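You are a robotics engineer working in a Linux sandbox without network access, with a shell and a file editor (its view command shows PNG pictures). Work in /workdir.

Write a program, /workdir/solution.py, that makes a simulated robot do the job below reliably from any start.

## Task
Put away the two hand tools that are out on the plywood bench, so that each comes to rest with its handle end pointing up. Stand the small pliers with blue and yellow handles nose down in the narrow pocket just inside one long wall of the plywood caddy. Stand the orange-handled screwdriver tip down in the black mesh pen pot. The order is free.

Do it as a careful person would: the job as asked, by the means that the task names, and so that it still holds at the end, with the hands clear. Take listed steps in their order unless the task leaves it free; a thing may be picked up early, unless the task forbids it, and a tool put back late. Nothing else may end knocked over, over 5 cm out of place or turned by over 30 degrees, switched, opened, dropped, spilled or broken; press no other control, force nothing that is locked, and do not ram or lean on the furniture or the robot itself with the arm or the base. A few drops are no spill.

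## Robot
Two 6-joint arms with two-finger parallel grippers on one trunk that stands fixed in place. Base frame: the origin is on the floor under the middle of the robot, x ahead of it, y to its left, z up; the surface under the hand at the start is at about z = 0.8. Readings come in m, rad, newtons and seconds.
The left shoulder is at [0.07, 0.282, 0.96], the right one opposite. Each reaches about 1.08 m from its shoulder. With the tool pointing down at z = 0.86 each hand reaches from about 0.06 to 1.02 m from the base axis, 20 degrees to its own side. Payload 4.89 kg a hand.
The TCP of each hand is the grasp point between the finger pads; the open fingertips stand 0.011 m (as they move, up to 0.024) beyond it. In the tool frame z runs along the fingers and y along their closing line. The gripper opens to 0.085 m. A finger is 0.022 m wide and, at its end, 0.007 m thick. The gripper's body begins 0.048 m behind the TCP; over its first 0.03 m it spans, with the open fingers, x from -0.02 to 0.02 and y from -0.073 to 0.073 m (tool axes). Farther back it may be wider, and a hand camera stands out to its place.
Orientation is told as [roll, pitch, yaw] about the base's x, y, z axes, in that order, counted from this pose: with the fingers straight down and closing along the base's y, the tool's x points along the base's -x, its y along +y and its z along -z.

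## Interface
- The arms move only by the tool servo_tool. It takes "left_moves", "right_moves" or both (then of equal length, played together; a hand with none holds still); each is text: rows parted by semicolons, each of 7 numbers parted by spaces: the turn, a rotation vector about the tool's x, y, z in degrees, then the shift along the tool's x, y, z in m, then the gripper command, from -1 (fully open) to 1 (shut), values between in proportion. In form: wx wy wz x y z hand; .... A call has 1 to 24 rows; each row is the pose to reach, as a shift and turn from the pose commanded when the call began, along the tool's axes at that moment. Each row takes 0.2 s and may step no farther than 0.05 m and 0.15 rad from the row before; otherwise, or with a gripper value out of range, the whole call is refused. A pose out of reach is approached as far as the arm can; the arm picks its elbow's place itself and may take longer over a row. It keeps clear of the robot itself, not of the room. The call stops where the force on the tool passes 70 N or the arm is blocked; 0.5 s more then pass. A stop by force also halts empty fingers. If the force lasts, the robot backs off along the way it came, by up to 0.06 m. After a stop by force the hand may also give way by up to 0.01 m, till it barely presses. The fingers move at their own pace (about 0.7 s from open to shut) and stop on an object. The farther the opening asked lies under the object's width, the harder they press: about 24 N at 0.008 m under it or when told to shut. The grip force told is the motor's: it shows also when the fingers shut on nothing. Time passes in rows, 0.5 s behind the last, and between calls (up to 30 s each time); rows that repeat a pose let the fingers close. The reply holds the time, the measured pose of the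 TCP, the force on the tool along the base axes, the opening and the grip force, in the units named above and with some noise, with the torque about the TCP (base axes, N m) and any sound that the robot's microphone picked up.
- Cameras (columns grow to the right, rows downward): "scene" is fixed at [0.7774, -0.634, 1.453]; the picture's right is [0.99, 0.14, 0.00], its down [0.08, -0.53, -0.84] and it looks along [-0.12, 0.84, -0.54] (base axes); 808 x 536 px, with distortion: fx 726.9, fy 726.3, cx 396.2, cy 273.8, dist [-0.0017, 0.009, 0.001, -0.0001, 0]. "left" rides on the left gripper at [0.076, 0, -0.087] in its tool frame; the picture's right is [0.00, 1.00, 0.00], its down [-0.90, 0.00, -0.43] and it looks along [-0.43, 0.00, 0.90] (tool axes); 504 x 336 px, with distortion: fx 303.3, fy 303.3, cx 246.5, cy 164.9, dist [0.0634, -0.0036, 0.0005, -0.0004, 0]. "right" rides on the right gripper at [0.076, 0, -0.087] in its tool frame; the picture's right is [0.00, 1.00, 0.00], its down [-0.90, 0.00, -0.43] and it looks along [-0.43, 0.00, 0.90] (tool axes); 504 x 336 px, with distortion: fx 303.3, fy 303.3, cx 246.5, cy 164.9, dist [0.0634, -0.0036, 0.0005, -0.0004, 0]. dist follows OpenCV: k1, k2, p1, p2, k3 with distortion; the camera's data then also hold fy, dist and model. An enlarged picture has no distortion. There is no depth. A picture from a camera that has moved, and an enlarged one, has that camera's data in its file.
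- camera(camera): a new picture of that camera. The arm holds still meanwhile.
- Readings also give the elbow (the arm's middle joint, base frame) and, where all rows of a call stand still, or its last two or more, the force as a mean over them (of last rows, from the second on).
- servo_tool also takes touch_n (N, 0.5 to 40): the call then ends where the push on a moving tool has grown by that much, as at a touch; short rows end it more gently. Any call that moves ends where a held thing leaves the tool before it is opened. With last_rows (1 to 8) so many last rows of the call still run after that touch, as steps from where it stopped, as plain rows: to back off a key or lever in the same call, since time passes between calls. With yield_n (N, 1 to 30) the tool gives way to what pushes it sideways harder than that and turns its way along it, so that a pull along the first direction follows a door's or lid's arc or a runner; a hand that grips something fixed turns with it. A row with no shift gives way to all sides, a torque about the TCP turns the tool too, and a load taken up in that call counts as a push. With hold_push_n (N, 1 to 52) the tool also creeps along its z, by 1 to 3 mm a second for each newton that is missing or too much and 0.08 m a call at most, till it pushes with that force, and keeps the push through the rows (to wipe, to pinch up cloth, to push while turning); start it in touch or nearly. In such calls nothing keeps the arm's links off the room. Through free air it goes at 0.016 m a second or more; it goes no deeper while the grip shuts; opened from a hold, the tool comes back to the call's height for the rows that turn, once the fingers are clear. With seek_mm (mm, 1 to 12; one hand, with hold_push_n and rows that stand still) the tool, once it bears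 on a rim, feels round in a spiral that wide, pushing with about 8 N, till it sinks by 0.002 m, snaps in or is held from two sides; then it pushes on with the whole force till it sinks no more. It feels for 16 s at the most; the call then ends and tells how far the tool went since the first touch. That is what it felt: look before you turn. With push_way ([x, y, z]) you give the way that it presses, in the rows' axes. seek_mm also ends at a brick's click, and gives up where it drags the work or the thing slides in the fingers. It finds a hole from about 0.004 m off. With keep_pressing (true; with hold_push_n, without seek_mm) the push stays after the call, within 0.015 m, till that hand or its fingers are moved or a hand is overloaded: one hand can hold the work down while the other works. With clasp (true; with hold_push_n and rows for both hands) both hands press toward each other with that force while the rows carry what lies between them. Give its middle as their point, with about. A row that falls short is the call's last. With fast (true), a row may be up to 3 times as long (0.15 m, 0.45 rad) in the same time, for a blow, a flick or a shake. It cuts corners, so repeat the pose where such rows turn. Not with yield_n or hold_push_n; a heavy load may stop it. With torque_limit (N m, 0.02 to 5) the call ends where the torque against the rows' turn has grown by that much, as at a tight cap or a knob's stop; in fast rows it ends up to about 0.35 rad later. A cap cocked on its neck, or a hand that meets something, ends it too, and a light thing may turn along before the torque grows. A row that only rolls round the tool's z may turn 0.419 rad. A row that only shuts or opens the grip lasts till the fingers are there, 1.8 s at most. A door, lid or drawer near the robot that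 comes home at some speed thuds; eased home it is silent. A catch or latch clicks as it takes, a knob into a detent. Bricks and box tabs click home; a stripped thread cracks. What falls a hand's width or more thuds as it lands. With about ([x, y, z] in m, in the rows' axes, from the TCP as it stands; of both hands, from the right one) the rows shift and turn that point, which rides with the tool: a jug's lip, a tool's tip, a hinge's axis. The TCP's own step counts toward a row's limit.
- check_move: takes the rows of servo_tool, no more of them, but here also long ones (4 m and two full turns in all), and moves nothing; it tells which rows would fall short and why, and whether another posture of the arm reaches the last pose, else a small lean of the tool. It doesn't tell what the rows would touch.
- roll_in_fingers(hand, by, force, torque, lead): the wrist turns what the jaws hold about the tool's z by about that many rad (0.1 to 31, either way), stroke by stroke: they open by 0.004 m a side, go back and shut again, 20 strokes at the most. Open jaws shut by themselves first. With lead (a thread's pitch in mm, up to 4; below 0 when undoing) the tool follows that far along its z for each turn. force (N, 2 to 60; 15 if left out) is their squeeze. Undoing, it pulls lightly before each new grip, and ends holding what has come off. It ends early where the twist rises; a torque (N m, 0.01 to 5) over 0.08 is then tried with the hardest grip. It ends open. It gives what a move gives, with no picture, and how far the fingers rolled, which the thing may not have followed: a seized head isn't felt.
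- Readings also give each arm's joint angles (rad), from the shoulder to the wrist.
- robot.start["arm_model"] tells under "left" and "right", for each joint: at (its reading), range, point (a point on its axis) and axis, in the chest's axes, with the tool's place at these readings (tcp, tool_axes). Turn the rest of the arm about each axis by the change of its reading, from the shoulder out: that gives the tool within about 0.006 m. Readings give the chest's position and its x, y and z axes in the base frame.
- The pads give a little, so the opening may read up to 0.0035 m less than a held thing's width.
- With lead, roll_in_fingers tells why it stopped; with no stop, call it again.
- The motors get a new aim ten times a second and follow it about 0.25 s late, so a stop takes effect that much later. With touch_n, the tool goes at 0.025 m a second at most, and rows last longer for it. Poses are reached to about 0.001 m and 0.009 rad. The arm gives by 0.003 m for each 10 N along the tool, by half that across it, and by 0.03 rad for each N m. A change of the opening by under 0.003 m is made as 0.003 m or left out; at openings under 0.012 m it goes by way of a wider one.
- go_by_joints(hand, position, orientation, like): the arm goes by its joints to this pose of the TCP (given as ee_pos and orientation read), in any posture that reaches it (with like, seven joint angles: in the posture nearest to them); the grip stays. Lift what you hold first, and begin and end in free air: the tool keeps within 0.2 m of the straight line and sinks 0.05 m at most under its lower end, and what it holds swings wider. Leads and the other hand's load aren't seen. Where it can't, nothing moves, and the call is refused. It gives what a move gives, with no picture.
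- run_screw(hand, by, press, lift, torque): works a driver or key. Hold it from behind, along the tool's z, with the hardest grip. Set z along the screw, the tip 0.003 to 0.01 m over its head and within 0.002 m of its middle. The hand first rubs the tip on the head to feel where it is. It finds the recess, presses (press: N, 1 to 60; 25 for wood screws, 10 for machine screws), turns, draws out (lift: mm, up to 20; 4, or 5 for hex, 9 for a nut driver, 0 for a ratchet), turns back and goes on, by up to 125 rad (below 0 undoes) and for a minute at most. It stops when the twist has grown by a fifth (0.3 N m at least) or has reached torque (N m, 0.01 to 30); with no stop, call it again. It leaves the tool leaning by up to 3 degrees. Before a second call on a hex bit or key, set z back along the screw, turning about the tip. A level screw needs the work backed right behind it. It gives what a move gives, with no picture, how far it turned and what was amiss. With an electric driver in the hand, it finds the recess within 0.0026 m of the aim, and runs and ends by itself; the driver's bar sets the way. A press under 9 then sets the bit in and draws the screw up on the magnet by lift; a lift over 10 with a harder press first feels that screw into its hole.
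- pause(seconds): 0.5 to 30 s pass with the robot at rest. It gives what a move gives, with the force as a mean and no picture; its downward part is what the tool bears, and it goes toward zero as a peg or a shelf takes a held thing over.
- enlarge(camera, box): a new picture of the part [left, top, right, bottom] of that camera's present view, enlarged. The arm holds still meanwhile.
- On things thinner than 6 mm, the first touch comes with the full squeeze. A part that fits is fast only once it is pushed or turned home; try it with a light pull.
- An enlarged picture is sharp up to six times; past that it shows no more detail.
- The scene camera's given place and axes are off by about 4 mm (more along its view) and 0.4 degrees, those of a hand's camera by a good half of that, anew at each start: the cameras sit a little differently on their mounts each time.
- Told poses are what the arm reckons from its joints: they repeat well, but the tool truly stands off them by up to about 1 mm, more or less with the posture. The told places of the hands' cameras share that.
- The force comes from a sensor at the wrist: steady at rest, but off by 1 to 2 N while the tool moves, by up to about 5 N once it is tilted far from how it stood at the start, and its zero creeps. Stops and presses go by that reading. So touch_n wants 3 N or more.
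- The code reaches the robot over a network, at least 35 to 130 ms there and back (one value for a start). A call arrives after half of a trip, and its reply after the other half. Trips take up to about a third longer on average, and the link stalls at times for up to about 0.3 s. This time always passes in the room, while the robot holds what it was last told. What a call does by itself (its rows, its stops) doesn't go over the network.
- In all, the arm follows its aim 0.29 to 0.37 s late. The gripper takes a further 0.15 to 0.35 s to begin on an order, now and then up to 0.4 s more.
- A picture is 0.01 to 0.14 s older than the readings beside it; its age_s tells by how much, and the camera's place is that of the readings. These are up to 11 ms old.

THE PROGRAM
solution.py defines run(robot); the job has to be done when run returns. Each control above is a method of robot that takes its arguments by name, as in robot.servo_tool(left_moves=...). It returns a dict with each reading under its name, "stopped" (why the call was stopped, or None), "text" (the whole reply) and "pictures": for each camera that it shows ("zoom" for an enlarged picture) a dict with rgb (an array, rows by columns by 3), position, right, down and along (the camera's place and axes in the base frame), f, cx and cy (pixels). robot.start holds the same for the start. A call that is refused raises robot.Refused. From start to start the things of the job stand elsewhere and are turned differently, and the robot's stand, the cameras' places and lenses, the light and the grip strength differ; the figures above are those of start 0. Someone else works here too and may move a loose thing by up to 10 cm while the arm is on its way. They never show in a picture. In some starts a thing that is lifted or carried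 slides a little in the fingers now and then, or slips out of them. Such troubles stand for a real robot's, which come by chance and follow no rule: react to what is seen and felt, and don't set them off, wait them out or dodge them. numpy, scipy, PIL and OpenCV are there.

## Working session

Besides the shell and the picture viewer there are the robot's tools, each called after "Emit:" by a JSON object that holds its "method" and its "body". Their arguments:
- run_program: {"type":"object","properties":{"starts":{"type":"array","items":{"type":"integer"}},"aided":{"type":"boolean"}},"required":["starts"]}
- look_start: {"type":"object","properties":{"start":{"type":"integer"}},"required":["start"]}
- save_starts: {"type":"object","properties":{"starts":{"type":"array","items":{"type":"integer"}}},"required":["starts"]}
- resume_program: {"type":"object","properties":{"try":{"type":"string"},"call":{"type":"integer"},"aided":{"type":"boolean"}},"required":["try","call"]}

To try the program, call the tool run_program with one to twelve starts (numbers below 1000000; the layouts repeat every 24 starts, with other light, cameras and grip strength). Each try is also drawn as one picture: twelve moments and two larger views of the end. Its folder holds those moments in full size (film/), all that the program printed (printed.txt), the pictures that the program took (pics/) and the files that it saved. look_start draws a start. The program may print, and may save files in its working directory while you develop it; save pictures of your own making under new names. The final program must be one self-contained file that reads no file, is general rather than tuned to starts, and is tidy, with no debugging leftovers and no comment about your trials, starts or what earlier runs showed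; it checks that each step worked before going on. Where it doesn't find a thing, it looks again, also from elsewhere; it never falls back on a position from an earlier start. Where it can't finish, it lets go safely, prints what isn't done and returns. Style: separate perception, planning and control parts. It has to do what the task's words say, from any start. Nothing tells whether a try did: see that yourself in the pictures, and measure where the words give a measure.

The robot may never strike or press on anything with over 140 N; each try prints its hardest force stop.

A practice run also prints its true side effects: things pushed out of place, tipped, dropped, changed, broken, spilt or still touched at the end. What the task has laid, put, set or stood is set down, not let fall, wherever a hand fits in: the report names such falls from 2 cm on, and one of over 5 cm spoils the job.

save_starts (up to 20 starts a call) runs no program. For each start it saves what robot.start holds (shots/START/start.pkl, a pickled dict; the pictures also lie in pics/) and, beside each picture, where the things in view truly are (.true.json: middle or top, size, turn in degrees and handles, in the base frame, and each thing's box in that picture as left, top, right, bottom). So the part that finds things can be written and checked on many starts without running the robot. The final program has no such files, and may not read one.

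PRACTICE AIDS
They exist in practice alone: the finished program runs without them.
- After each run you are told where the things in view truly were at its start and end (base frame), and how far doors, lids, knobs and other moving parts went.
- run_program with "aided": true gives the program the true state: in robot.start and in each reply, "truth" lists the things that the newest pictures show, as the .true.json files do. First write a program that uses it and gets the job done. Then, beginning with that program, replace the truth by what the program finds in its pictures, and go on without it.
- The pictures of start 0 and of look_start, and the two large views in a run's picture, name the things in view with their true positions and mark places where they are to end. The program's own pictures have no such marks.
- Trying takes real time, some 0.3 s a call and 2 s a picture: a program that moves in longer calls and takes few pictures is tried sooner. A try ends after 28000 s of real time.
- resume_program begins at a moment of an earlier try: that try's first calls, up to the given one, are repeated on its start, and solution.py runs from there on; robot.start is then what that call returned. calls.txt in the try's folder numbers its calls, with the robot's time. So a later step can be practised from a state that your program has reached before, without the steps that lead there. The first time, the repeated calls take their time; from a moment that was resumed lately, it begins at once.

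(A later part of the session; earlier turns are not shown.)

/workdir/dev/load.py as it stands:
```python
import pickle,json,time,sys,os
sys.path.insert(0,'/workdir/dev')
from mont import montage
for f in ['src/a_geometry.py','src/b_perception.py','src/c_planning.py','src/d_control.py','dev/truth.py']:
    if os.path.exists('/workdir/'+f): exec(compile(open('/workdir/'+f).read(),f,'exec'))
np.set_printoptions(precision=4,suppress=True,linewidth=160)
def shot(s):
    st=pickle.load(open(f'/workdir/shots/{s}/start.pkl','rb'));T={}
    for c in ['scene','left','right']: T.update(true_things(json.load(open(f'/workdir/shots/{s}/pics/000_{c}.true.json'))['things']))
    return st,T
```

```bash
cd /workdir && cat src/d_control.py; cat dev/wrap.py; cat dev/lg.sh; cat dev/rec.py
```

```text
# ======================================================================================
# Control
# ======================================================================================

class Setback(Exception):
    """A step did not work out; the job goes on from a fresh look at the bench."""


class Body:
    """The robot's readings, moves and pictures."""

    ROWS, SETTLING_ROWS = 22, 2

    def __init__(self, robot):
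        self.robot, self.readings = robot, robot.start
        self.arms = {hand: Arm(robot.start, hand) for hand in HANDS}
        self.asked_opening = dict.fromkeys(HANDS, FULL_OPENING)
        self.bench_colours = {}

    def pose(self, hand):
        return read_pose(self.readings, hand)

    def opening(self, hand):
        return self.readings[hand + "_opening"]

    def is_holding(self, hand):
        return self.asked_opening[hand] == 0 and self.opening(hand) > 0.004

    def spheres(self, hand):
        arm = self.arms[hand]
        q = np.array(self.readings[hand + "_joint angles"])[None, arm.joints]
        centres, radii, _ = arm.spheres(q, hand_spheres(self.opening(hand)))
        return np.c_[centres[0], radii]

    def view(self, camera):
        view = View(self.robot.camera(camera=camera)["pictures"][camera], self.bench_colours.get(camera))
        self.bench_colours[camera] = view.bench_colour
        return view.behind(np.vstack([self.spheres(hand) for hand in HANDS]))

    def send(self, hand, poses, **options):
        """One call that takes the hand through the poses. Returns why it was stopped, if it was."""
        steps = inverse(self.pose(hand)) @ poses
        rows = np.c_[rotation_vector(steps) / DEG, steps[:, :3, 3],
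                     np.full(len(steps), 1 - 2 * self.asked_opening[hand] / FULL_OPENING)]
        text = ";".join(" ".join(f"{value:.5f}" for value in row) for row in rows)
        try:
            self.readings = self.robot.servo_tool(**{hand + "_moves": text}, **options)
        except self.robot.Refused as refusal:
            raise Setback(f"the {hand} hand's move was refused: {refusal}") from refusal
        return self.readings["stopped"]

    def follow(self, hand, path, step=0.03, **options):
        """Take the hand along a path, by at most step a row. Returns why it was stopped, if it was."""
        path = np.concatenate([self.pose(hand)[None], path])
        distance, angle = gap_between(path[:-1], path[1:])
        progress = np.r_[0, np.cumsum(np.maximum(distance / step, angle / min(0.12, 12 * step)) + 1e-6)]
        poses = []
        for goal in np.linspace(0, progress[-1], int(np.ceil(progress[-1])) + 1)[1:]:
            i = min(np.searchsorted(progress, goal, "right"), len(path) - 1)
            poses.append(between(path[i - 1], path[i], (goal - progress[i - 1]) / (progress[i] - progress[i - 1])))
        for first in range(0, len(poses), self.ROWS):
            rows = poses[first:first + self.ROWS]
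            stopped = self.send(hand, np.array(rows + rows[-1:] * self.SETTLING_ROWS), **options)
            if stopped:
                return stopped
            distance, angle = gap_between(self.pose(hand), rows[-1])
            if distance > 0.008 or angle > 0.05:
                return "it fell short of its goal"
        return None

    def move(self, hand, path, step=0.03, **options):
        """Like follow, for a move that has to get through."""
        stopped = self.follow(hand, path, step, **options)
        if stopped:
            raise Setback(f"the {hand} hand's move ended early: {stopped}")

    def set_opening(self, hand, opening):
        self.asked_opening[hand] = opening
        self.send(hand, self.pose(hand)[None])


class Job:
    """Puts the tools away, looking before and after each step."""

    ROUNDS, ATTEMPTS = 20, 8

    def __init__(self, robot):
        self.body = Body(robot)
        self.poses = {}
        self.bench, self.wall = None, shift(2 * X)
        self.carried = {}       # hand: (tool, its pose in the hand's frame)
        self.tried = {tool: [] for tool in TOOLS}

    def space(self, hand, without=None):
        obstacles = [moved_spheres(pose, thing.spheres) for thing, pose in self.poses.items() if thing is not without]
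        obstacles += [swollen(self.body.spheres(other), 0.02) for other in HANDS if other != hand]
        return Space(self.body.arms[hand], obstacles + ([self.bench.clutter] if self.bench else []), self.wall)

    def is_done(self, tool):
        return tool in self.poses and tool.home in self.poses and is_home(tool, self.poses[tool], self.poses[tool.home])

    # Looking round

    def take_up(self, hand, viewpoint):
        """Bring an empty hand to a viewpoint and open it; by feel, where the way is not known to be clear."""
        body = self.body
        start, goal = body.pose(hand), viewing_pose(body.arms[hand], viewpoint)
        if max(gap_between(start, goal)) > 0.02:
            path, is_clear = plan_route(self.space(hand), start, goal, hand_spheres(body.opening(hand)))
            body.move(hand, path, **({} if is_clear else {"touch_n": 6}))
        if body.asked_opening[hand] < FULL_OPENING:
            body.set_opening(hand, FULL_OPENING)

    def look_from(self, viewpoint):
        for hand in HANDS:
            self.take_up(hand, viewpoint)
        return [self.body.view(hand) for hand in HANDS]

    def survey(self):
        """Find the tools, their homes and the clutter, from more viewpoints while one of them is missing."""
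        views = self.look_from(VIEWPOINTS[0])
        scene = self.body.view("scene")
        for viewpoint in VIEWPOINTS[1:]:
            views += self.look_from(viewpoint)
            self.poses = find_all(views + [scene])
            if len(self.poses) == len(APPEARANCES):
                break
        if CADDY in self.poses:
            self.wall = self.poses[CADDY] @ shift(CADDY_X[1] * X)
        self.bench = BenchMap(views, self.poses)
        for hand in HANDS:
            self.take_up(hand, VIEWPOINTS[0])

    # Taking a tool

    def choose_pick(self, tool, targets):
        spaces, starts = {hand: self.space(hand, tool) for hand in HANDS}, {hand: self.body.pose(hand) for hand in HANDS}
        return plan_pick(spaces, starts, tool, self.poses[tool], targets, self.tried[tool])

    def take(self, tool, pick):
        """Go before the tool, look at it closely, grip it and lift it."""
        hand, grip, body = pick.hand, pick.grip, self.body
        self.tried[tool].append(pick)
        body.set_opening(hand, grip.opening)
        body.move(hand, pick.route)
        fit = find_again(tool, pick.pose, [body.view(hand)])
        if fit is None or displacement(tool.spheres, pick.pose, fit.pose) > 0.025:
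            raise Setback(f"the {tool.name} is not where it was seen before")
        self.poses[tool] = fit.pose
        if pick_clearance(self.space(hand, tool), tool, fit.pose, grip) < -0.004:
            raise Setback(f"too little room round the {tool.name}")
        before, _, on, _ = pick_poses(fit.pose, grip)
        body.move(hand, [before], 0.01)
        stopped = body.follow(hand, [on], 0.004, touch_n=5)
        if gap_between(body.pose(hand), on)[0] > (0.006 if is_upright(fit.pose) else tool.depth):
            raise Setback(f"the hand did not get to the {tool.name}: {stopped}")
        self.carried[hand] = tool, inverse(body.pose(hand)) @ fit.pose
        body.set_opening(hand, 0)
        if abs(body.opening(hand) - tool.width) > 0.005:
            body.set_opening(hand, grip.opening)
            raise Setback(f"the fingers did not close on the handle of the {tool.name}")
        del self.poses[tool]
        self.lift(hand)
        self.look_at_load(hand, [body.view(hand)])

    def lift(self, hand):
        """Upward, and along the load if it stands, until it hangs free."""
        tool, held = self.carried[hand]
        pose = self.body.pose(hand) @ held
        poses = shift(np.arange(0.03, 0.16, 0.01)[:, None] * unit(Z + is_upright(pose) * pose[:3, 2])) @ self.body.pose(hand)
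        free = self.space(hand).clearance(poses, loaded_hand(tool, held))
        in_pot = POT in self.poses and np.linalg.norm(pose[:2, 3] - self.poses[POT][:2, 3]) < POT_RADIUS
        is_out = (poses @ held)[:, 2, 3] > BENCH_Z + in_pot * (POT_HEIGHT + 0.01)
        self.body.move(hand, poses[[np.argmax((free > 0.001) & is_out)]], 0.01)

    # Putting it in

    def look_at_load(self, hand, views):
        tool, held = self.carried[hand]
        fit = find_in_hand(tool, self.body.pose(hand), held, views) if self.body.is_holding(hand) else None
        if fit is None:
            raise Setback(f"the {tool.name} is no longer held as it was gripped")
        self.carried[hand] = tool, inverse(self.body.pose(hand)) @ fit.pose
        return fit.pose

    def look_before_lowering(self, hand):
        """Update where the load and its home are. Returns the load's pose.

        The pocket leaves the pliers only 2 mm a side, so one camera measures both and its own error cancels.
        """
        tool, _ = self.carried[hand]
        views = [self.body.view(camera) for camera in ([hand] if tool is PLIERS else [*HANDS, "scene"])]
        pose = self.look_at_load(hand, views)
        views = [view.behind(moved_spheres(pose, tool.spheres)) for view in views]
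        if tool is PLIERS:
            fit = find_pocket(self.poses[CADDY], views[0])
        else:
            fit = find_again(POT, self.poses[POT], views) or find_on_bench(POT, views)
        if fit is None:
            raise Setback(f"the {tool.home.name} is not in sight")
        self.poses[tool.home] = fit.pose
        return pose

    def carry(self, hand, targets):
        """Bring the load above the best of the targets. Returns that one's number."""
        tool, held = self.carried[hand]
        number, path = plan_carry(self.space(hand), self.body.pose(hand), tool, held, targets)
        if path is None:
            raise Setback(f"no clear way to carry the {tool.name}")
        self.body.move(hand, path)
        return number

    def insert(self, hand):
        """Line the load up above its home and lower it in stages until it stands on the floor there."""
        body, (tool, _) = self.body, self.carried[hand]
        stage, number = 0, self.carry(hand, seats(tool, self.poses[tool.home]))
        for _ in range(14):
            pose = self.look_before_lowering(hand)
            targets = seats(tool, self.poses[tool.home])
            seat, heights = targets.poses[number], targets.heights
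            goal, height = seat @ inverse(self.carried[hand][1]), pose[2, 3] - seat[2, 3]
            error = displacement(tool.spheres, pose, shift(height * Z) @ seat)
            if error > 0.03 or self.space(hand).path_clearance(np.array([body.pose(hand), goal]), hand_spheres(tool.width)) < -0.002:
                if stage:
                    self.lift(hand)
                stage, number = 0, self.carry(hand, targets)
                continue
            stage += error < tool.play * (2 - stage)
            touched = body.follow(hand, shift(np.outer([height, heights[stage]], Z)) @ goal, 0.0015 if stage == 2 else 0.005, touch_n=3.5)
            if not body.is_holding(hand):
                raise Setback(f"the {tool.name} left the fingers")
            left_to_go = body.pose(hand)[2, 3] - goal[2, 3]
            if left_to_go < -heights[2]:
                return
            if touched:
                stage = int(left_to_go < heights[1])
                body.move(hand, [shift(0.008 * Z) @ body.pose(hand)], 0.005)
        raise Setback(f"the {tool.name} would not go into the {tool.home.name}")

    def release(self, hand):
        """Open a little and draw back."""
        tool, held = self.carried.pop(hand)
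        self.poses[tool] = self.body.pose(hand) @ held
        self.body.set_opening(hand, max(self.body.opening(hand), tool.width) + tool.release)
        self.body.move(hand, [drawn_back(tool, self.body.pose(hand))], 0.01)

    def lay_down(self, hand):
        """Lower the load onto a bare part of the bench, or else where it is, and let go."""
        tool, _ = self.carried[hand]
        try:
            self.carry(hand, spare_places(tool, self.bench))
        except Setback as setback:
            print(setback)
        if self.body.is_holding(hand):
            pose = self.body.pose(hand)
            self.body.follow(hand, [shift((BENCH_Z - pose[2, 3]) * Z) @ pose], 0.003, touch_n=3.5)
            self.release(hand)

    # The whole job

    def advance(self, tools):
        """Put away the first tool that can be taken, or lay it down where it is easier to take if no grip
        serves for that. Returns whether one could be taken."""
        for tool in tools:
            if tool not in self.poses or tool.home not in self.poses:
                continue
            if pick := self.choose_pick(tool, seats(tool, self.poses[tool.home])):
                self.take(tool, pick)
                self.insert(pick.hand)
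                self.release(pick.hand)
                return True
            if pick := self.choose_pick(tool, spare_places(tool, self.bench)):
                self.take(tool, pick)
                self.lay_down(pick.hand)
                return True
        return False

    def recover(self):
        """Leave both hands empty and out from among the things."""
        for hand in HANDS:
            self.body.set_opening(hand, self.body.asked_opening[hand])
            if self.body.is_holding(hand):
                with contextlib.suppress(Setback):
                    self.lift(hand)
                self.lay_down(hand)
            self.carried.pop(hand, None)
            pose = self.body.pose(hand)
            if pose[2, 3] < BENCH_Z + 0.13:
                self.body.follow(hand, [shift(0.05 * unit(Z - pose[:3, 2])) @ pose], 0.01)

    def do(self):
        """Work until both tools are seen in their homes or nothing more can be done. Returns the tools seen there."""
        done, idle_rounds = [], 0
        for rounds_left in reversed(range(self.ROUNDS)):
            try:
                self.survey()
                done = [tool for tool in TOOLS if self.is_done(tool)]
                tools = [tool for tool in TOOLS if tool not in done and len(self.tried[tool]) < self.ATTEMPTS]
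                if not tools or not rounds_left or idle_rounds == 2:
                    break
                idle_rounds += not self.advance(tools)
            except Setback as setback:
                print(setback)
                with contextlib.suppress(Setback):
                    self.recover()
        return done


def run(robot):
    done = Job(robot).do()
    for tool in TOOLS:
        print(f"{'Done' if tool in done else 'NOT done'}: the {tool.name} in the {tool.home.name}.")


# ---- dev wrapper ----
import pickle as _pk, time as _tm, traceback as _tb
np.set_printoptions(precision=4, suppress=True, linewidth=160)
_LOG = []
_REC = []
def _log(*a):
    _LOG.append(" ".join(str(x) for x in a))
def _short(p):
    return f"{np.round(p[:3,3],4)} z{np.round(p[:3,2],3)} y{np.round(p[:3,1],3)}"
class _Spy:
    def __init__(self, robot):
        self._r = robot; self.start = robot.start; self.Refused = robot.Refused
        _REC.append(("start", {}, robot.start))
    def __getattr__(self, name):
        f = getattr(self._r, name)
        def call(**k):
            try:
                r = f(**k)
            except self.Refused as e:
                _log("   REFUSED", name, e); raise
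            _REC.append((name, k, r))
            if name == "servo_tool":
                h = "left" if "left_moves" in k else "right"
                _log(f"   [{len(_REC)-1}] t={r['t']:.1f} {h} rows={k[h+'_moves'].count(';')+1} pos={np.round(r[h+'_ee_pos'],4)} open={r[h+'_opening']} F={r[h+'_contact_force']} stop={r['stopped']}", 'SOUND' if 'sound' in r['text'].lower() else '')
            else:
                _log(f"   [{len(_REC)-1}] {name} {k}")
            return r
        return call
def _wrap_fit(name):
    f = globals()[name]
    def g(*a, **k):
        t = _tm.process_time(); r = f(*a, **k)
        what = getattr(a[0], "name", "")
        _log(f"  {name} {what}:", "None" if r is None else f"sup={r.support:.2f} ext={r.extent:.2f} {_short(r.pose)}", f"({_tm.process_time()-t:.1f}s)")
        return r
    globals()[name] = g
for _n in ("find_on_bench", "find_tool", "find_again", "find_in_hand", "find_pocket"):
    _wrap_fit(_n)
def _wrap_method(name):
    f = getattr(Job, name)
    def g(self, *a, **k):
        _log(f"{name}", [getattr(x, "name", x) for x in a if isinstance(x, (str, Thing))])
        t = _tm.process_time()
        try:
            r = f(self, *a, **k)
        except Setback as e:
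            _log(f" SETBACK in {name}: {e}"); raise
        if name == "choose_pick" and r is None: _log(f"  no pick ({_tm.process_time()-t:.1f}s)")
        if name == "carry": _log(f"  carried to {r} ({_tm.process_time()-t:.1f}s)")
        if isinstance(r, Pick):
            _log(f"  pick {r.hand} cost={r.cost:.2f} pen={r.grip.penalty:.2f} open={r.grip.opening:.3f} grip={_short(r.grip.in_tool)} ({_tm.process_time()-t:.1f}s)")
        return r
    setattr(Job, name, g)
for _n in ("survey", "choose_pick", "take", "carry", "insert", "release", "lay_down", "recover", "lift"):
    if hasattr(Job, _n): _wrap_method(_n)
_plan_route = plan_route
def plan_route(space, a, b, carried):
    t = _tm.process_time(); path, ok = _plan_route(space, a, b, carried)
    if not ok or len(carried) > 65:
        _log(f"  route clear={ok} gap={space.gaps(space.arm.postures(path), carried).min():.3f} q0={space.arm.postures(path[:1])[0].round(2)} q1={space.arm.postures(path[-1:])[0].round(2)} ({_tm.process_time()-t:.1f}s)")
    return path, ok
_run = run
def run(robot):
    try:
        _run(_Spy(robot))
    except Exception:
        _log(_tb.format_exc()); print(_tb.format_exc())
    finally:
        if not globals().get("_REPLAY"):
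            open("log.txt", "w").write("\n".join(_LOG) + "\n")
            _pk.dump(_REC, open("rec.pkl", "wb"))
#!/bin/bash
# log without the survey moves and camera lines
awk '/^survey/{s=1;print;next} /^[a-z]/{s=0} {if(!(s && /^   \[/) && !/camera \{/ && !/find_on_bench (pliers|screw)/ && !/^(lift|carry|choose_pick|insert) /)print}' /workdir/runs/$1/log.txt | sed -e 's/stopped in row/row/; s/ (left hand)//; s/ (right hand)//; s/the force on the tool changed by as much as was asked.*/TOUCH/; s/; the commanded.*//; s/stop=None//; s/  */ /g; s/ (0\.[0-9]s)//' | cut -c1-${2:-170}
exec(open('/workdir/dev/load.py').read())
exec(open('/workdir/dev/vis.py').read())
class Fake:
    Refused=ValueError
    def __init__(s,start): s.start=start
class Rec:
    def __init__(s,name):
        s.R=pickle.load(open(f'/workdir/runs/{name}/rec.pkl','rb'));s.start=s.R[0][2]
        s.arms={h:Arm(s.start,h) for h in HANDS};s.bench={}
        for i,(n,k,r) in enumerate(s.R):
            if n=='camera' and k['camera'] not in s.bench: s.bench[k['camera']]=View(r['pictures'][k['camera']]).bench_colour
    def readings(s,i):
        while 'left_ee_pos' not in s.R[i][2]: i-=1
        return s.R[i][2]
    def view(s,i):
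        n,k,r=s.R[i];c=k['camera'];v=mkview(r['pictures'][c],s.arms,s.readings(i),s.bench[c]);v.cam=c;v.i=i;return v
    def cams(s,a,b): return [i for i in range(a,min(b+1,len(s.R))) if s.R[i][0]=='camera']
    def truth(s,a,b=None):
        T={}
        for i in range(a,(b or a)+1):
            t=s.R[i][2].get('truth')
            if t: T.update(true_things(t['things'] if isinstance(t,dict) else t))
        return T
    def job(s,i):
        j=Job(Fake(s.start));j.body.readings=s.readings(i);return j
    def surveys(s):
        """lists of picture numbers of the surveys"""
        out=[];cam=lambda i:s.R[i][1].get('camera') if 0<=i<len(s.R) else None
        park=viewing_pose(s.arms['left'],VIEWPOINTS[0])
        for i in range(len(s.R)):
            if cam(i)=='scene' and all(abs(abs(s.readings(i)[h+'_ee_pos'][1])-park[1,3])<0.01 and s.readings(i)[h+'_ee_pos'][2]>1.19 for h in HANDS):
                L=[i,i-2,i-1] if cam(i-1)=='right' else [i]
                for j in range(i+1,len(s.R)):
                    if cam(j)=='scene' or (cam(j) and read_pose(s.readings(j),cam(j))[2,3]<1.1) or len(L)==7: break
                    if cam(j) and len(L)>=5 and s.readings(j)[cam(j)+'_ee_pos'][2]>1.19: break
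                    if cam(j): L.append(j)
                out.append(L)
        return out
def topview(job,extra=(),name='dev/m1.png',size=900):
    im=np.full((size,size,3),255,np.uint8);k=size/1.1
    def px(p): return int((0.55-p[1])*k),int((1.25-p[0])*k)
    for sp in job.bench.clutter[np.argsort(job.bench.clutter[:,2])]:
        c=int(np.clip((sp[2]-0.8)/0.1,0,1)*255);cv2.circle(im,px(sp),int(sp[3]*k),(255-c,100,c),-1)
    for t,p in job.poses.items():
        for sp in moved_spheres(p,t.spheres): cv2.circle(im,px(sp),max(1,int(sp[3]*k)),(0,120,0),-1)
    for S in extra:
        for sp in S: cv2.circle(im,px(sp),max(1,int(sp[3]*k)),(0,0,0),1)
    if name: cv2.imwrite('/workdir/'+name,im)
    return im
def ev(v,c=None):
    e=v.evidence
    if c: return np.uint8(255*np.dstack([e[c]]*3))
    return np.uint8(255*np.clip(np.dstack([e['blue']+0.4*e['dark'],e['yellow']+0.4*e['dark'],np.maximum(e['orange'],e['yellow'])+0.4*e['dark']]),0,1))
def crop(v,point,half,items=(),size=220,gain=1.2,evid=None,text=''):
    px,d=v.project(np.array([point]));k=v.f*half/max(d[0],0.05);s=size/(2*k)
    M=np.array([[s,0,size/2-s*px[0,0]],[0,s,size/2-s*px[0,1]]])
    im=np.uint8(np.clip(v.rgb[...,::-1]*gain,0,255)) if evid is None else ev(v,evid or None)
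    im=cv2.warpAffine(im,M,(size,size),flags=cv2.INTER_CUBIC)
    for thing,pose in items:
        for colour,p,n,dd in outline(thing,pose,v,np.zeros(2)):
            for q in (p+0.5*n)*s+M[:,2]: cv2.circle(im,(int(q[0]),int(q[1])),0,(0,255,0) if colour in('dark','caddy') else (0,0,255) if colour in ('blue','lit') else (255,0,255),-1)
    cv2.putText(im,text,(3,12),0,0.4,(0,0,255),1)
    return im
```

```bash
cd /workdir && ls runs | tail -20; dev/lg.sh 010_start45 | head -90
```

```text
009_start28
009_start29
009_start31
009_start33
009_start35
009_start39
009_start43
009_start45
009_start46
010_start24
010_start25
010_start28
010_start29
010_start35
010_start39
010_start43
010_start45
011_start25
012_start25
013_start25
survey []
 find_on_bench caddy: sup=0.56 ext=10.80 [1.0238 0.0671 0.8 ] z[-0. 0. 1.] y[ 0.004 1. -0. ] (1.5s)
 find_tool screwdriver: sup=0.76 ext=2.13 [0.968 0.1124 0.8155] z[-0.678 0.736 0. ] y[-0.736 -0.678 0. ] (1.8s)
 find_tool pliers: sup=0.53 ext=1.68 [0.6274 0.0832 0.8 ] z[0. 0. 1.] y[-0.63 -0.777 0. ] (2.1s)
 find_on_bench pen pot: sup=0.67 ext=2.77 [ 0.8228 -0.0526 0.8 ] z[-0. -0. 1.] y[0.097 0.995 0. ]
 pick left cost=3.15 pen=0.16 open=0.073 grip=[-0.0077 0. 0.1039] z[ 0.616 0. -0.788] y[ 0. -1. 0.]
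take ['pliers']
 [12] t=28.5 left rows=1 pos=[0.4346 0.3395 1.2125] open=0.0732 F=[1.1, -0.1, -0.5] 
 [13] t=33.3 left rows=20 pos=[0.6605 0.0586 0.947 ] open=0.0732 F=[-0.1, -1.1, -0.6] 
 find_again pliers: sup=0.74 ext=0.24 [0.6229 0.0823 0.8 ] z[ 0. -0. 1.] y[-0.615 -0.788 0. ]
 [15] t=34.9 left rows=3 pos=[0.6557 0.0565 0.9478] open=0.0732 F=[-0.4, -0.2, -0.8] 
 [16] t=38.9 left rows=16 pos=[0.6295 0.0777 0.9034] open=0.0732 F=[-0.9, -0.5, -0.2] 
 [17] t=41.1 left rows=1 pos=[0.6296 0.0777 0.9035] open=0.0477 F=[-0.7, -0.8, 0.3] 
 [18] t=43.8 left rows=6 pos=[0.6292 0.0779 0.9332] open=0.045 F=[-0.7, -0.7, -2.2] 
 find_in_hand pliers: sup=0.84 ext=0.18 [0.6172 0.0781 0.8159] z[0.051 0.051 0.997] y[-0.617 -0.784 0.072]
 route clear=True gap=0.013 q0=[ 0.4 0.89 0.79 1.04 1.73 -0.21] q1=[ 0.21 1.14 0.45 2.26 1.58 -2.87]
 [20] t=45.9 left rows=24 pos=[0.7201 0.07 0.9458] open=0.0 F=[-0.3, -0.8, -0.3] stop=row 5: the held thing left the tool
 SETBACK in carry: the left hand's move ended early: row 5: the held thing left the tool
 SETBACK in insert: the left hand's move ended early: row 5: the held thing left the tool
recover []
 [21] t=46.9 left rows=1 pos=[0.72 0.0701 0.946 ] open=0.0 F=[-0.2, -0.4, -0.1] 
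 [22] t=47.9 right rows=1 pos=[ 0.4342 -0.3402 1.2105] open=0.0853 F=[2.4, -0.4, 0.9] 
survey []
 find_on_bench caddy: sup=0.57 ext=10.92 [1.0241 0.0673 0.8 ] z[-0. 0. 1.] y[ 0.004 1. -0. ] (1.3s)
 find_tool screwdriver: sup=0.79 ext=2.14 [0.9681 0.1126 0.8155] z[-0.678 0.735 0. ] y[-0.735 -0.678 0. ] (1.6s)
 find_tool pliers: sup=0.73 ext=2.10 [ 0.6575 -0.0016 0.8045] z[0.829 0.559 0.017] y[-0.559 0.829 0. ] (1.7s)
 find_on_bench pen pot: sup=0.69 ext=2.78 [ 0.823 -0.0528 0.8 ] z[-0. 0. 1.] y[ 0.076 0.997 -0. ]
 pick left cost=1.79 pen=0.00 open=0.073 grip=[-0.0194 0. 0.1012] z[ 0.866 0. -0.5 ] y[ 0. -1. 0.]
take ['pliers']
 [34] t=76.3 left rows=1 pos=[0.435 0.3397 1.2124] open=0.0732 F=[0.1, -0.6, -0.5] 
 [35] t=81.7 left rows=23 pos=[0.7515 0.0618 0.8797] open=0.0732 F=[-0.5, -1.1, -1.5] 
 find_again pliers: sup=0.85 ext=0.33 [ 0.6537 -0.0012 0.8045] z[0.818 0.575 0.017] y[-0.575 0.818 0. ]
 [37] t=83.3 left rows=3 pos=[0.7474 0.0641 0.8791] open=0.0732 F=[-0.1, 0.4, -1.8] 
 [38] t=87.3 left rows=16 pos=[0.7367 0.057 0.8257] open=0.0732 F=[0.5, -0.4, -1.3] 
 [39] t=89.6 left rows=1 pos=[0.7367 0.0572 0.8281] open=0.0124 F=[-0.9, 0.0, 3.8] 
 [40] t=91.8 left rows=1 pos=[0.7367 0.0571 0.8282] open=0.0732 F=[-0.6, 0.1, -1.8] 
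 SETBACK in take: the fingers did not close on the handle of the pliers
recover []
 [41] t=92.8 left rows=1 pos=[0.7368 0.0571 0.8282] open=0.0732 F=[-0.8, 0.1, -2.0] 
 [42] t=95.2 left rows=8 pos=[0.747 0.0645 0.8743] open=0.0732 F=[-0.6, 0.0, -1.8] 
 [43] t=96.2 right rows=1 pos=[ 0.4345 -0.3396 1.2116] open=0.0853 F=[1.9, -0.4, 0.4] 
survey []
 find_on_bench caddy: sup=0.58 ext=10.82 [1.024 0.0672 0.8 ] z[-0. 0. 1.] y[ 0.005 1. -0. ] (1.4s)
 find_tool screwdriver: sup=0.77 ext=2.12 [0.968 0.1124 0.8155] z[-0.677 0.736 0. ] y[-0.736 -0.677 0. ] (1.8s)
 find_tool pliers: sup=0.46 ext=2.04 [0.6834 0.0273 0.8045] z[0.623 0.782 0.017] y[-0.782 0.623 -0. ] (2.4s)
 find_on_bench pen pot: sup=0.69 ext=2.77 [ 0.823 -0.0525 0.8 ] z[-0. 0. 1.] y[ 0.116 0.993 -0. ] (1.1s)
 pick left cost=1.78 pen=0.00 open=0.073 grip=[-0.0194 0. 0.1012] z[ 0.866 0. -0.5 ] y[ 0. -1. 0.]
take ['pliers']
 [55] t=125.5 left rows=1 pos=[0.4349 0.3401 1.2125] open=0.0732 F=[0.4, -1.1, -1.0] 
 [56] t=130.5 left rows=21 pos=[0.753 0.1174 0.8775] open=0.0732 F=[-0.7, -0.5, -1.1] 
 find_again pliers: sup=0.55 ext=0.34 [0.6764 0.0322 0.8045] z[0.7 0.714 0.017] y[-0.714 0.7 0. ]
 [58] t=132.1 left rows=3 pos=[0.757 0.1146 0.8785] open=0.0732 F=[-0.3, -0.5, -1.1] 
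 [59] t=136.1 left rows=16 pos=[0.7474 0.1042 0.8259] open=0.0732 F=[-0.3, -0.2, -1.7] 
 [60] t=138.3 left rows=1 pos=[0.7475 0.1045 0.8274] open=0.0453 F=[0.5, -0.2, 2.8] 
 [61] t=140.4 left rows=6 pos=[0.7469 0.1036 0.8565] open=0.0109 F=[0.2, -0.8, -1.3] stop=row 6: the held thing left the tool
 SETBACK in lift: the left hand's move ended early: row 6: the held thing left the tool
 SETBACK in take: the left hand's move ended early: row 6: the held thing left the tool
recover []
 [62] t=141.4 left rows=1 pos=[0.7469 0.1036 0.8564] open=0.0 F=[0.2, -0.7, -1.3] 
 [63] t=143.8 left rows=8 pos=[0.7554 0.1122 0.9052] open=0.0 F=[0.0, -0.7, -1.9] 
 [64] t=144.8 right rows=1 pos=[ 0.4342 -0.3396 1.2116] open=0.0853 F=[1.3, -0.3, 0.6] 
survey []
 find_on_bench caddy: sup=0.57 ext=10.83 [1.0237 0.0672 0.8 ] z[0. 0. 1.] y[ 0.004 1. -0. ] (1.2s)
 find_tool screwdriver: sup=0.81 ext=2.12 [0.9684 0.1123 0.8155] z[-0.677 0.736 0. ] y[-0.736 -0.677 0. ] (1.4s)
 find_tool pliers: sup=0.72 ext=2.08 [0.6802 0.0232 0.8045] z[0.642 0.767 0.017] y[-0.767 0.642 -0. ] (2.0s)
 find_on_bench pen pot: sup=0.68 ext=2.77 [ 0.8231 -0.0528 0.8 ] z[-0. 0. 1.] y[0.149 0.989 0. ]
 pick left cost=2.61 pen=0.50 open=0.073 grip=[-0.0192 0. 0.097 ] z[ 0.94 0. -0.342] y[ 0. -1. 0.]
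take ['pliers']
 [76] t=173.1 left rows=1 pos=[0.4347 0.3404 1.2115] open=0.0728 F=[0.0, -0.5, -0.3] 
 [77] t=178.1 left rows=21 pos=[0.7479 0.104 0.8802] open=0.0728 F=[-0.1, -0.5, -0.4] 
 find_again pliers: sup=0.90 ext=0.37 [0.6749 0.0237 0.8045] z[0.642 0.767 0.017] y[-0.767 0.642 -0. ]
 [79] t=179.6 left rows=3 pos=[0.7431 0.1057 0.88 ] open=0.0728 F=[0.9, 0.0, -1.3] 
 [80] t=183.6 left rows=16 pos=[0.7372 0.0973 0.8247] open=0.0728 F=[0.6, -0.4, -0.6] 
 [81] t=185.9 left rows=1 pos=[0.7373 0.0973 0.8253] open=0.048 F=[0.4, -0.1, -0.3] 
 [82] t=187.9 left rows=6 pos=[0.7371 0.0972 0.855 ] open=0.048 F=[-0.7, -1.2, -2.1] 
 find_in_hand pliers: sup=0.78 ext=0.31 [0.6749 0.0234 0.8343] z[0.629 0.777 0.013] y[-0.777 0.629 0.019]
 route clear=True gap=0.013 q0=[ 0.17 0.8 1.19 1.81 1.29 -2.11] q1=[ 0.27 1.17 0.84 3.23 1.78 -2.98]
 [84] t=192.4 left rows=17 pos=[1.004 0.0715 0.9765] open=0.048 F=[0.1, -1.4, -1.2] 
 carried to 0
 find_in_hand pliers: sup=0.84 ext=0.30 [1.0199 0.0652 0.88 ] z[0.02 0.088 0.996] y[ 0.051 0.995 -0.089]
 find_pocket : sup=0.92 ext=0.62 [1.0174 0.071 0.8023] z[-0. -0. 1.] y[0.007 1. 0. ]
 [86] t=194.2 left rows=4 pos=[1.0004 0.0734 0.9781] open=0.048 F=[0.5, -1.2, -1.5] 
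 find_in_hand pliers: sup=0.86 ext=0.31 [1.0186 0.0684 0.882 ] z[-0.003 0.08 0.997] y[ 0.024 0.997 -0.079]
 find_pocket : sup=0.95 ext=0.57 [1.0176 0.071 0.8022] z[-0. -0. 1.] y[0.006 1. 0. ]
 [88] t=198.0 left rows=14 pos=[0.9997 0.0729 0.9203] open=0.048 F=[1.0, -1.1, -0.7] 
 find_in_hand pliers: sup=0.85 ext=0.30 [1.0187 0.0678 0.8243] z[-0.016 0.088 0.996] y[ 0.014 0.996 -0.087]
 find_pocket : sup=0.70 ext=0.67 [1.0174 0.0712 0.8022] z[-0. -0. 1.] y[0.004 1. 0. ]
 [90] t=202.3 left rows=20 pos=[0.9996 0.0734 0.9031] open=0.048 F=[1.2, -1.3, 0.1] stop=row 17: TOUCH
release ['left']
 [91] t=203.7 left rows=1 pos=[0.9996 0.0734 0.9031] open=0.0567 F=[0.9, -1.3, -0.7] 
```

```bash
cd /workdir && dev/lg.sh 010_start39 | head -120; cat dev/load.py dev/vis.py
```

```text
survey []
 find_on_bench caddy: sup=0.61 ext=13.15 [0.9185 0.0137 0.8 ] z[ 0. -0. 1.] y[-0.001 1. 0. ] (1.4s)
 find_tool screwdriver: sup=0.81 ext=2.40 [0.8126 0.2973 0.8155] z[-0.161 -0.987 0. ] y[ 0.987 -0.161 -0. ] (1.1s)
 find_tool pliers: sup=0.67 ext=1.13 [0.3711 0.0324 0.8 ] z[0. 0. 1.] y[ 0.843 0.539 -0. ] (2.3s)
 find_on_bench pen pot: sup=0.58 ext=2.81 [ 0.8301 -0.0144 0.8 ] z[-0. -0. 1.] y[-0.01 1. 0. ]
 pick left cost=2.65 pen=0.00 open=0.073 grip=[-0.0084 0. 0.1033] z[ 0.669 0. -0.743] y[ 0. -1. 0.] (1.0s)
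take ['pliers']
 [12] t=27.7 left rows=1 pos=[0.435 0.3404 1.2123] open=0.0733 F=[0.4, -0.4, 0.3] 
 [13] t=32.1 left rows=18 pos=[ 0.3934 -0.0049 0.9443] open=0.0733 F=[0.2, 2.4, 1.0] 
 find_again pliers: sup=0.67 ext=0.25 [0.3657 0.0334 0.8 ] z[0. 0. 1.] y[-0.816 -0.578 0. ]
 [15] t=33.6 left rows=3 pos=[ 0.3921 -0.0039 0.9443] open=0.0733 F=[0.0, 2.1, -0.1] 
 [16] t=37.5 left rows=16 pos=[0.3704 0.0271 0.9034] open=0.0733 F=[0.4, 0.5, 0.5] 
 [17] t=39.8 left rows=1 pos=[0.3704 0.027 0.9036] open=0.0481 F=[-0.1, 0.8, 0.8] 
 [18] t=41.7 left rows=6 pos=[0.3701 0.027 0.9328] open=0.0481 F=[-0.2, 0.9, -1.1] 
 find_in_hand pliers: sup=0.74 ext=0.21 [0.3655 0.0344 0.8284] z[-0.014 -0.026 1. ] y[-0.825 -0.564 -0.026]
 route clear=True gap=0.013 q0=[ 0.71 0.52 1.45 1.25 1.73 -0.18] q1=[ 0.35 0.91 0.97 2.58 1.76 -2.82]
 [20] t=45.7 left rows=24 pos=[ 0.7747 -0.0338 1.0118] open=0.0075 F=[-0.3, 1.5, -1.7] stop=row 15: the held thing left the tool
 SETBACK in carry: the left hand's move ended early: row 15: the held thing left the tool
 SETBACK in insert: the left hand's move ended early: row 15: the held thing left the tool
recover []
 [21] t=46.7 left rows=1 pos=[ 0.7745 -0.0338 1.0119] open=0.0 F=[-0.4, 0.9, -1.1] 
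 [22] t=47.7 right rows=1 pos=[ 0.4352 -0.3406 1.2124] open=0.0853 F=[-1.1, 1.9, -2.0] 
survey []
 find_on_bench caddy: sup=0.61 ext=13.06 [0.9184 0.0137 0.8 ] z[ 0. -0. 1.] y[-0.002 1. 0. ] (1.3s)
 find_tool screwdriver: sup=0.81 ext=2.39 [0.8118 0.2975 0.8155] z[-0.157 -0.988 0. ] y[ 0.988 -0.157 -0. ] (1.0s)
 find_tool pliers: sup=0.74 ext=2.06 [ 0.7623 -0.0725 0.8045] z[ 0.255 -0.967 0.017] y[0.967 0.255 0. ] (1.1s)
 find_on_bench pen pot: sup=0.57 ext=2.82 [ 0.8299 -0.0147 0.8 ] z[-0. -0. 1.] y[-0.028 1. 0. ]
 pick right cost=2.09 pen=0.25 open=0.073 grip=[-0.0192 0. 0.1034] z[ 0.819 0. -0.574] y[ 0. -1. 0.]
take ['pliers']
 [34] t=74.8 right rows=1 pos=[ 0.435 -0.3397 1.2121] open=0.0733 F=[-0.8, 1.9, -1.8] 
 [35] t=79.7 right rows=21 pos=[ 0.7934 -0.1887 0.8794] open=0.0733 F=[0.0, 0.7, -1.3] 
 find_again pliers: sup=0.81 ext=0.33 [ 0.7617 -0.0752 0.8045] z[ 0.245 -0.969 0.017] y[0.969 0.245 0. ]
 [37] t=81.2 right rows=3 pos=[ 0.7912 -0.1908 0.8785] open=0.0733 F=[0.1, 0.8, -1.8] 
 [38] t=85.2 right rows=16 pos=[ 0.7864 -0.1753 0.8253] open=0.0733 F=[-0.1, 0.4, -0.8] 
 [39] t=87.4 right rows=1 pos=[ 0.7864 -0.1754 0.8257] open=0.0452 F=[-0.2, 0.4, -0.7] 
 [40] t=89.4 right rows=6 pos=[ 0.7861 -0.1753 0.8551] open=0.0452 F=[-0.1, 0.6, -1.9] 
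 find_in_hand pliers: sup=0.72 ext=0.25 [ 0.7596 -0.0667 0.8271] z[ 0.228 -0.973 0.041] y[ 0.974 0.228 -0.011]
 route clear=True gap=0.012 q0=[-0.03 0.81 1.23 1.86 1.01 -1.9 ] q1=[ 0.45 0.95 1.01 2.83 1.98 -2.95]
 [42] t=94.6 right rows=20 pos=[0.8958 0.0208 0.9927] open=0.0452 F=[-2.4, 2.5, -2.4] 
 carried to 0
 find_in_hand pliers: sup=0.85 ext=0.27 [0.9149 0.009 0.8781] z[0.042 0.082 0.996] y[-0.018 0.996 -0.082]
 find_pocket : sup=0.72 ext=1.14 [0.919 0.0157 0.7951] z[ 0. -0. 1.] y[-0.003 1. 0. ]
 [44] t=96.5 right rows=4 pos=[0.8954 0.0258 0.9886] open=0.0452 F=[-2.8, 2.3, -2.5] 
 find_in_hand pliers: sup=0.88 ext=0.25 [0.9196 0.0137 0.8749] z[-0.005 0.082 0.997] y[-0.007 0.997 -0.082]
 find_pocket : sup=0.74 ext=1.12 [0.9198 0.0155 0.7941] z[ 0. -0. 1.] y[-0.002 1. 0. ]
 [46] t=100.3 right rows=14 pos=[0.8956 0.0247 0.9301] open=0.0452 F=[-2.6, 2.2, -2.6] 
 find_in_hand pliers: sup=0.88 ext=0.25 [0.9205 0.0122 0.8169] z[-0.01 0.086 0.996] y[-0.004 0.996 -0.086]
 find_pocket : sup=0.74 ext=1.06 [0.9199 0.0155 0.7939] z[ 0. -0. 1.] y[-0.002 1. 0. ]
 [48] t=104.5 right rows=20 pos=[0.8969 0.025 0.9109] open=0.0452 F=[-2.4, 2.1, -1.0] stop=row 17: TOUCH
release ['right']
 [49] t=105.8 right rows=1 pos=[0.8969 0.025 0.9108] open=0.0556 F=[-2.5, 1.9, -2.1] 
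 [50] t=108.2 right rows=8 pos=[0.8627 0.028 0.947 ] open=0.0556 F=[-1.8, 2.0, -2.5] 
survey []
 find_on_bench caddy: sup=0.57 ext=13.12 [0.9183 0.0139 0.8 ] z[ 0. -0. 1.] y[-0.001 1. 0. ] (1.5s)
 find_tool screwdriver: sup=0.81 ext=2.39 [0.8122 0.2974 0.8155] z[-0.16 -0.987 0. ] y[ 0.987 -0.16 -0. ] (1.1s)
 find_tool pliers: sup=0.72 ext=0.99 [0.9198 0.0214 0.8 ] z[-0. 0. 1.] y[ 0.043 -0.999 0. ] (1.1s)
 find_on_bench pen pot: sup=0.58 ext=2.82 [ 0.8298 -0.0146 0.8 ] z[-0. -0. 1.] y[0.004 1. 0. ] (1.0s)
 pick left cost=1.72 pen=0.63 open=0.058 grip=[-0.0127 0. 0.1584] z[ 0.966 0. -0.259] y[ 0. -1. 0.] (1.7s)
take ['screwdriver']
 [63] t=139.1 left rows=1 pos=[0.4348 0.3405 1.2112] open=0.058 F=[0.6, -0.7, 0.5] 
 [64] t=144.7 left rows=24 pos=[0.7836 0.1327 0.8818] open=0.058 F=[0.1, 0.9, -0.4] 
 find_again screwdriver: None
 SETBACK in take: the screwdriver is not where it was seen before
recover []
 [66] t=145.8 left rows=1 pos=[0.7836 0.1327 0.882 ] open=0.058 F=[0.1, 0.6, -0.3] 
 [67] t=148.2 left rows=8 pos=[0.7826 0.1261 0.9317] open=0.058 F=[-0.2, 0.7, -1.3] 
 [68] t=149.1 right rows=1 pos=[ 0.4349 -0.3395 1.2116] open=0.0853 F=[-0.5, 2.0, -1.6] 
survey []
 find_on_bench caddy: sup=0.56 ext=13.14 [0.9182 0.0137 0.8 ] z[ 0. -0. 1.] y[0. 1. 0.] (1.4s)
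 find_tool screwdriver: sup=0.84 ext=2.40 [0.7759 0.2142 0.8155] z[-0.182 -0.983 0. ] y[ 0.983 -0.182 -0. ] (1.1s)
 find_tool pliers: sup=0.73 ext=0.97 [0.9191 0.0217 0.8 ] z[-0. 0. 1.] y[-0.036 0.999 -0. ] (1.2s)
 find_on_bench pen pot: sup=0.56 ext=2.84 [ 0.8298 -0.0147 0.8 ] z[-0. -0. 1.] y[0.008 1. 0. ]
 pick right cost=2.76 pen=1.27 open=0.058 grip=[-0.0115 0. 0.141 ] z[ 0.996 0. -0.087] y[ 0. -1. 0.] (1.4s)
take ['screwdriver']
 [80] t=177.2 right rows=1 pos=[ 0.4347 -0.3398 1.2125] open=0.0585 F=[-0.5, 1.5, -2.1] 
 [81] t=182.8 right rows=24 pos=[0.7507 0.0456 0.934 ] open=0.0585 F=[0.2, 0.8, 0.0] 
 [82] t=184.4 right rows=4 pos=[0.7495 0.0733 0.882 ] open=0.0585 F=[-0.1, 0.6, 0.3] 
 find_again screwdriver: sup=0.89 ext=0.52 [0.7785 0.2171 0.8155] z[-0.205 -0.979 0. ] y[ 0.979 -0.205 0. ]
 [84] t=185.9 right rows=3 pos=[0.7494 0.0768 0.8822] open=0.0585 F=[0.3, 0.2, -0.1] 
 [85] t=189.8 right rows=16 pos=[0.749 0.0787 0.8266] open=0.0585 F=[0.0, 0.6, -0.1] 
 [86] t=191.4 right rows=1 pos=[0.749 0.0785 0.8267] open=0.0328 F=[-0.2, -0.2, 0.0] 
 [87] t=193.4 right rows=6 pos=[0.7493 0.0786 0.8568] open=0.0328 F=[0.3, 0.8, -1.1] 
 find_in_hand screwdriver: sup=0.90 ext=0.42 [0.7793 0.2183 0.8363] z[-0.21 -0.977 0.03 ] y[ 0.977 -0.209 0.042]
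 route clear=True gap=0.024 q0=[ 0.45 0.96 0.89 1.91 1.51 -0.92] q1=[ 0.48 0.91 1.13 3.18 2.26 -2.88]
 [89] t=195.4 right rows=21 pos=[0.7955 0.1065 0.9427] open=0.0 F=[-1.3, 1.2, -0.9] stop=row 6: the held thing left the tool
 SETBACK in carry: the right hand's move ended early: row 6: the held thing left the tool
 SETBACK in insert: the right hand's move ended early: row 6: the held thing left the tool
recover []
 [90] t=196.3 left rows=1 pos=[0.4348 0.3402 1.2123] open=0.0853 F=[-0.3, -0.5, -0.4] 
 [91] t=197.3 right rows=1 pos=[0.7956 0.1067 0.9426] open=0.0 F=[-1.1, 1.6, -1.2] 
survey []
 find_on_bench caddy: sup=0.57 ext=13.12 [0.9182 0.0139 0.8 ] z[ 0. -0. 1.] y[-0.001 1. 0. ] (1.3s)
 find_tool screwdriver: sup=0.78 ext=2.39 [0.7574 0.225 0.8155] z[-0.609 -0.793 0. ] y[ 0.793 -0.609 0. ] (1.0s)
 find_tool pliers: sup=0.74 ext=0.97 [0.9191 0.0216 0.8 ] z[0. 0. 1.] y[ 0.036 -0.999 0. ] (1.3s)
 find_on_bench pen pot: sup=0.58 ext=2.81 [ 0.83 -0.0145 0.8 ] z[-0. -0. 1.] y[0.001 1. 0. ] (1.0s)
 pick left cost=1.21 pen=0.30 open=0.058 grip=[-0.0131 0. 0.1611] z[ 0.906 0. -0.423] y[ 0. -1. 0.] (2.0s)
take ['screwdriver']
 [104] t=228.3 left rows=1 pos=[0.4342 0.3402 1.2122] open=0.058 F=[-0.1, -0.7, -0.3] 
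 [105] t=233.3 left rows=21 pos=[0.6512 0.0862 0.8835] open=0.058 F=[-0.5, 1.6, -1.4] 
 find_again screwdriver: sup=0.84 ext=0.45 [0.7623 0.23 0.8155] z[-0.616 -0.788 0. ] y[ 0.788 -0.616 0. ]
 [107] t=234.8 left rows=3 pos=[0.6557 0.0936 0.8824] open=0.058 F=[-0.6, 1.3, -1.6] 
 [108] t=238.8 left rows=16 pos=[0.6637 0.103 0.8283] open=0.058 F=[0.2, 1.6, -1.8] 
 [109] t=241.1 left rows=1 pos=[0.6636 0.1029 0.8284] open=0.0299 F=[-0.1, 1.0, -1.2] 
 [110] t=243.0 left rows=6 pos=[0.6636 0.1032 0.8586] open=0.0299 F=[0.2, 1.6, -3.1] 
 find_in_hand screwdriver: sup=0.79 ext=0.42 [0.7519 0.2333 0.8417] z[-0.543 -0.839 0.041] y[ 0.839 -0.54 0.065]
 route clear=True gap=0.026 q0=[0.43 0.62 1.61 2.34 2. 1.32] q1=[0.27 0.75 1.11 2.66 1.13 2.64]
 [112] t=247.7 left rows=18 pos=[ 0.8558 -0.0483 1.0751] open=0.0299 F=[-0.4, 1.2, -0.9] 
 carried to 11
 find_in_hand screwdriver: sup=0.66 ext=1.17 [ 0.8524 -0.0361 0.9179] z[ 0.086 -0.134 0.987] y[0.764 0.645 0.021] (1.0s)
 find_again pen pot: sup=0.60 ext=1.16 [ 0.8316 -0.0114 0.8 ] z[-0. -0. 1.] y[0.075 0.997 0. ]
 [116] t=250.6 left rows=4 pos=[ 0.8562 -0.0416 1.075 ] open=0.0299 F=[0.1, -0.4, -0.5] 
 find_in_hand screwdriver: sup=0.66 ext=1.20 [ 0.8429 -0.0261 0.9185] z[ 0.147 -0.154 0.977] y[ 0.738 0.674 -0.005]
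 find_again pen pot: sup=0.57 ext=1.21 [ 0.8318 -0.0114 0.8 ] z[-0. -0. 1.] y[0.164 0.987 0. ]
 [120] t=256.2 left rows=17 pos=[ 0.857 -0.0418 1.0037] open=0.0296 F=[-0.4, 0.2, -1.0] 
 find_in_hand screwdriver: sup=0.70 ext=1.10 [ 0.8463 -0.0278 0.8467] z[ 0.133 -0.15 0.98 ] y[0.738 0.675 0.003] (1.1s)
 find_again pen pot: sup=0.60 ext=1.09 [ 0.8312 -0.013 0.8 ] z[-0. -0. 1.] y[0.195 0.981 0. ]
 [124] t=263.2 left rows=24 pos=[ 0.8557 -0.042 0.9709] open=0.0291 F=[0.8, 0.7, -0.8] 
 [125] t=266.1 left rows=18 pos=[ 0.8561 -0.0417 0.9596] open=0.0291 F=[-0.2, 0.4, 1.2] stop=row 12: TOUCH
release ['left']
 [126] t=267.5 left rows=1 pos=[ 0.8562 -0.0417 0.9595] open=0.0491 F=[0.2, 0.1, 0.4] 
import pickle,json,time,sys,os
sys.path.insert(0,'/workdir/dev')
from mont import montage
for f in ['src/a_geometry.py','src/b_perception.py','src/c_planning.py','src/d_control.py','dev/truth.py']:
    if os.path.exists('/workdir/'+f): exec(compile(open('/workdir/'+f).read(),f,'exec'))
np.set_printoptions(precision=4,suppress=True,linewidth=160)
def shot(s):
    st=pickle.load(open(f'/workdir/shots/{s}/start.pkl','rb'));T={}
    for c in ['scene','left','right']: T.update(true_things(json.load(open(f'/workdir/shots/{s}/pics/000_{c}.true.json'))['things']))
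    return st,T
def robot_spheres(arms,readings,own=None):
    out=[]
    for h in HANDS:
        q=np.array(readings[h+'_joint angles'])[arms[h].joints]
        c,r,_=arms[h].spheres(q[None],hand_spheres(readings[h+'_opening']));out.append(np.c_[c[0],r])
    return np.vstack(out)
def mkview(pic,arms,readings,bench=None):
    v=View(pic,bench).behind(robot_spheres(arms,readings));v.rgb=pic['rgb']
    if 'dist' in pic:
        K=lambda fy:np.array([[v.f,0,v.centre[0]],[0,fy,v.centre[1]],[0,0,1]])
        v.rgb=cv2.undistort(np.ascontiguousarray(pic['rgb']),K(pic['fy']),np.array(pic['dist']),None,K(v.f))
    return v
def draw(v,items,gain=1.3,crop=None,size=(378,252),text=''):
    im=np.uint8(np.clip(v.rgb[...,::-1]*gain,0,255)).copy()
    im[(v.blocked<9)]=im[(v.blocked<9)]*0.7+np.array([40,0,40])
    for thing,pose in items:
        for colour,px,n,d in outline(thing,pose,v,np.zeros(2)):
            im[px[:,1].astype(int),px[:,0].astype(int)]=(0,255,0) if colour in('dark','caddy') else (0,0,255) if colour in ('blue','lit') else (255,0,255)
    if crop is not None:
        b=v.box_round(crop)
        if b: im=im[b[1]:b[3],b[0]:b[2]]
    im=cv2.resize(im,size,interpolation=cv2.INTER_AREA if im.shape[1]>size[0] else cv2.INTER_NEAREST);cv2.putText(im,text,(4,14),0,0.45,(0,0,255),1)
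    return im
def err(thing,a,b):
    if thing is PLIERS:
        b=min([b,b@turn(Z,np.pi)],key=lambda x:gap_between(a,x)[1])
    m=thing.spheres[:,:3].mean(0)[None] if thing is not CADDY else np.array([[0,0,0.066]])
    d=(transform(a,m)-transform(b,m))[0]*1000
    rv=rotation_vector(a@inverse(b))/DEG
    if thing is POT: rv*=0
    if thing is SCREWDRIVER: rv=np.cross(b[:3,2],a[:3,2])/DEG
    return np.r_[d,rv].round(1)
```

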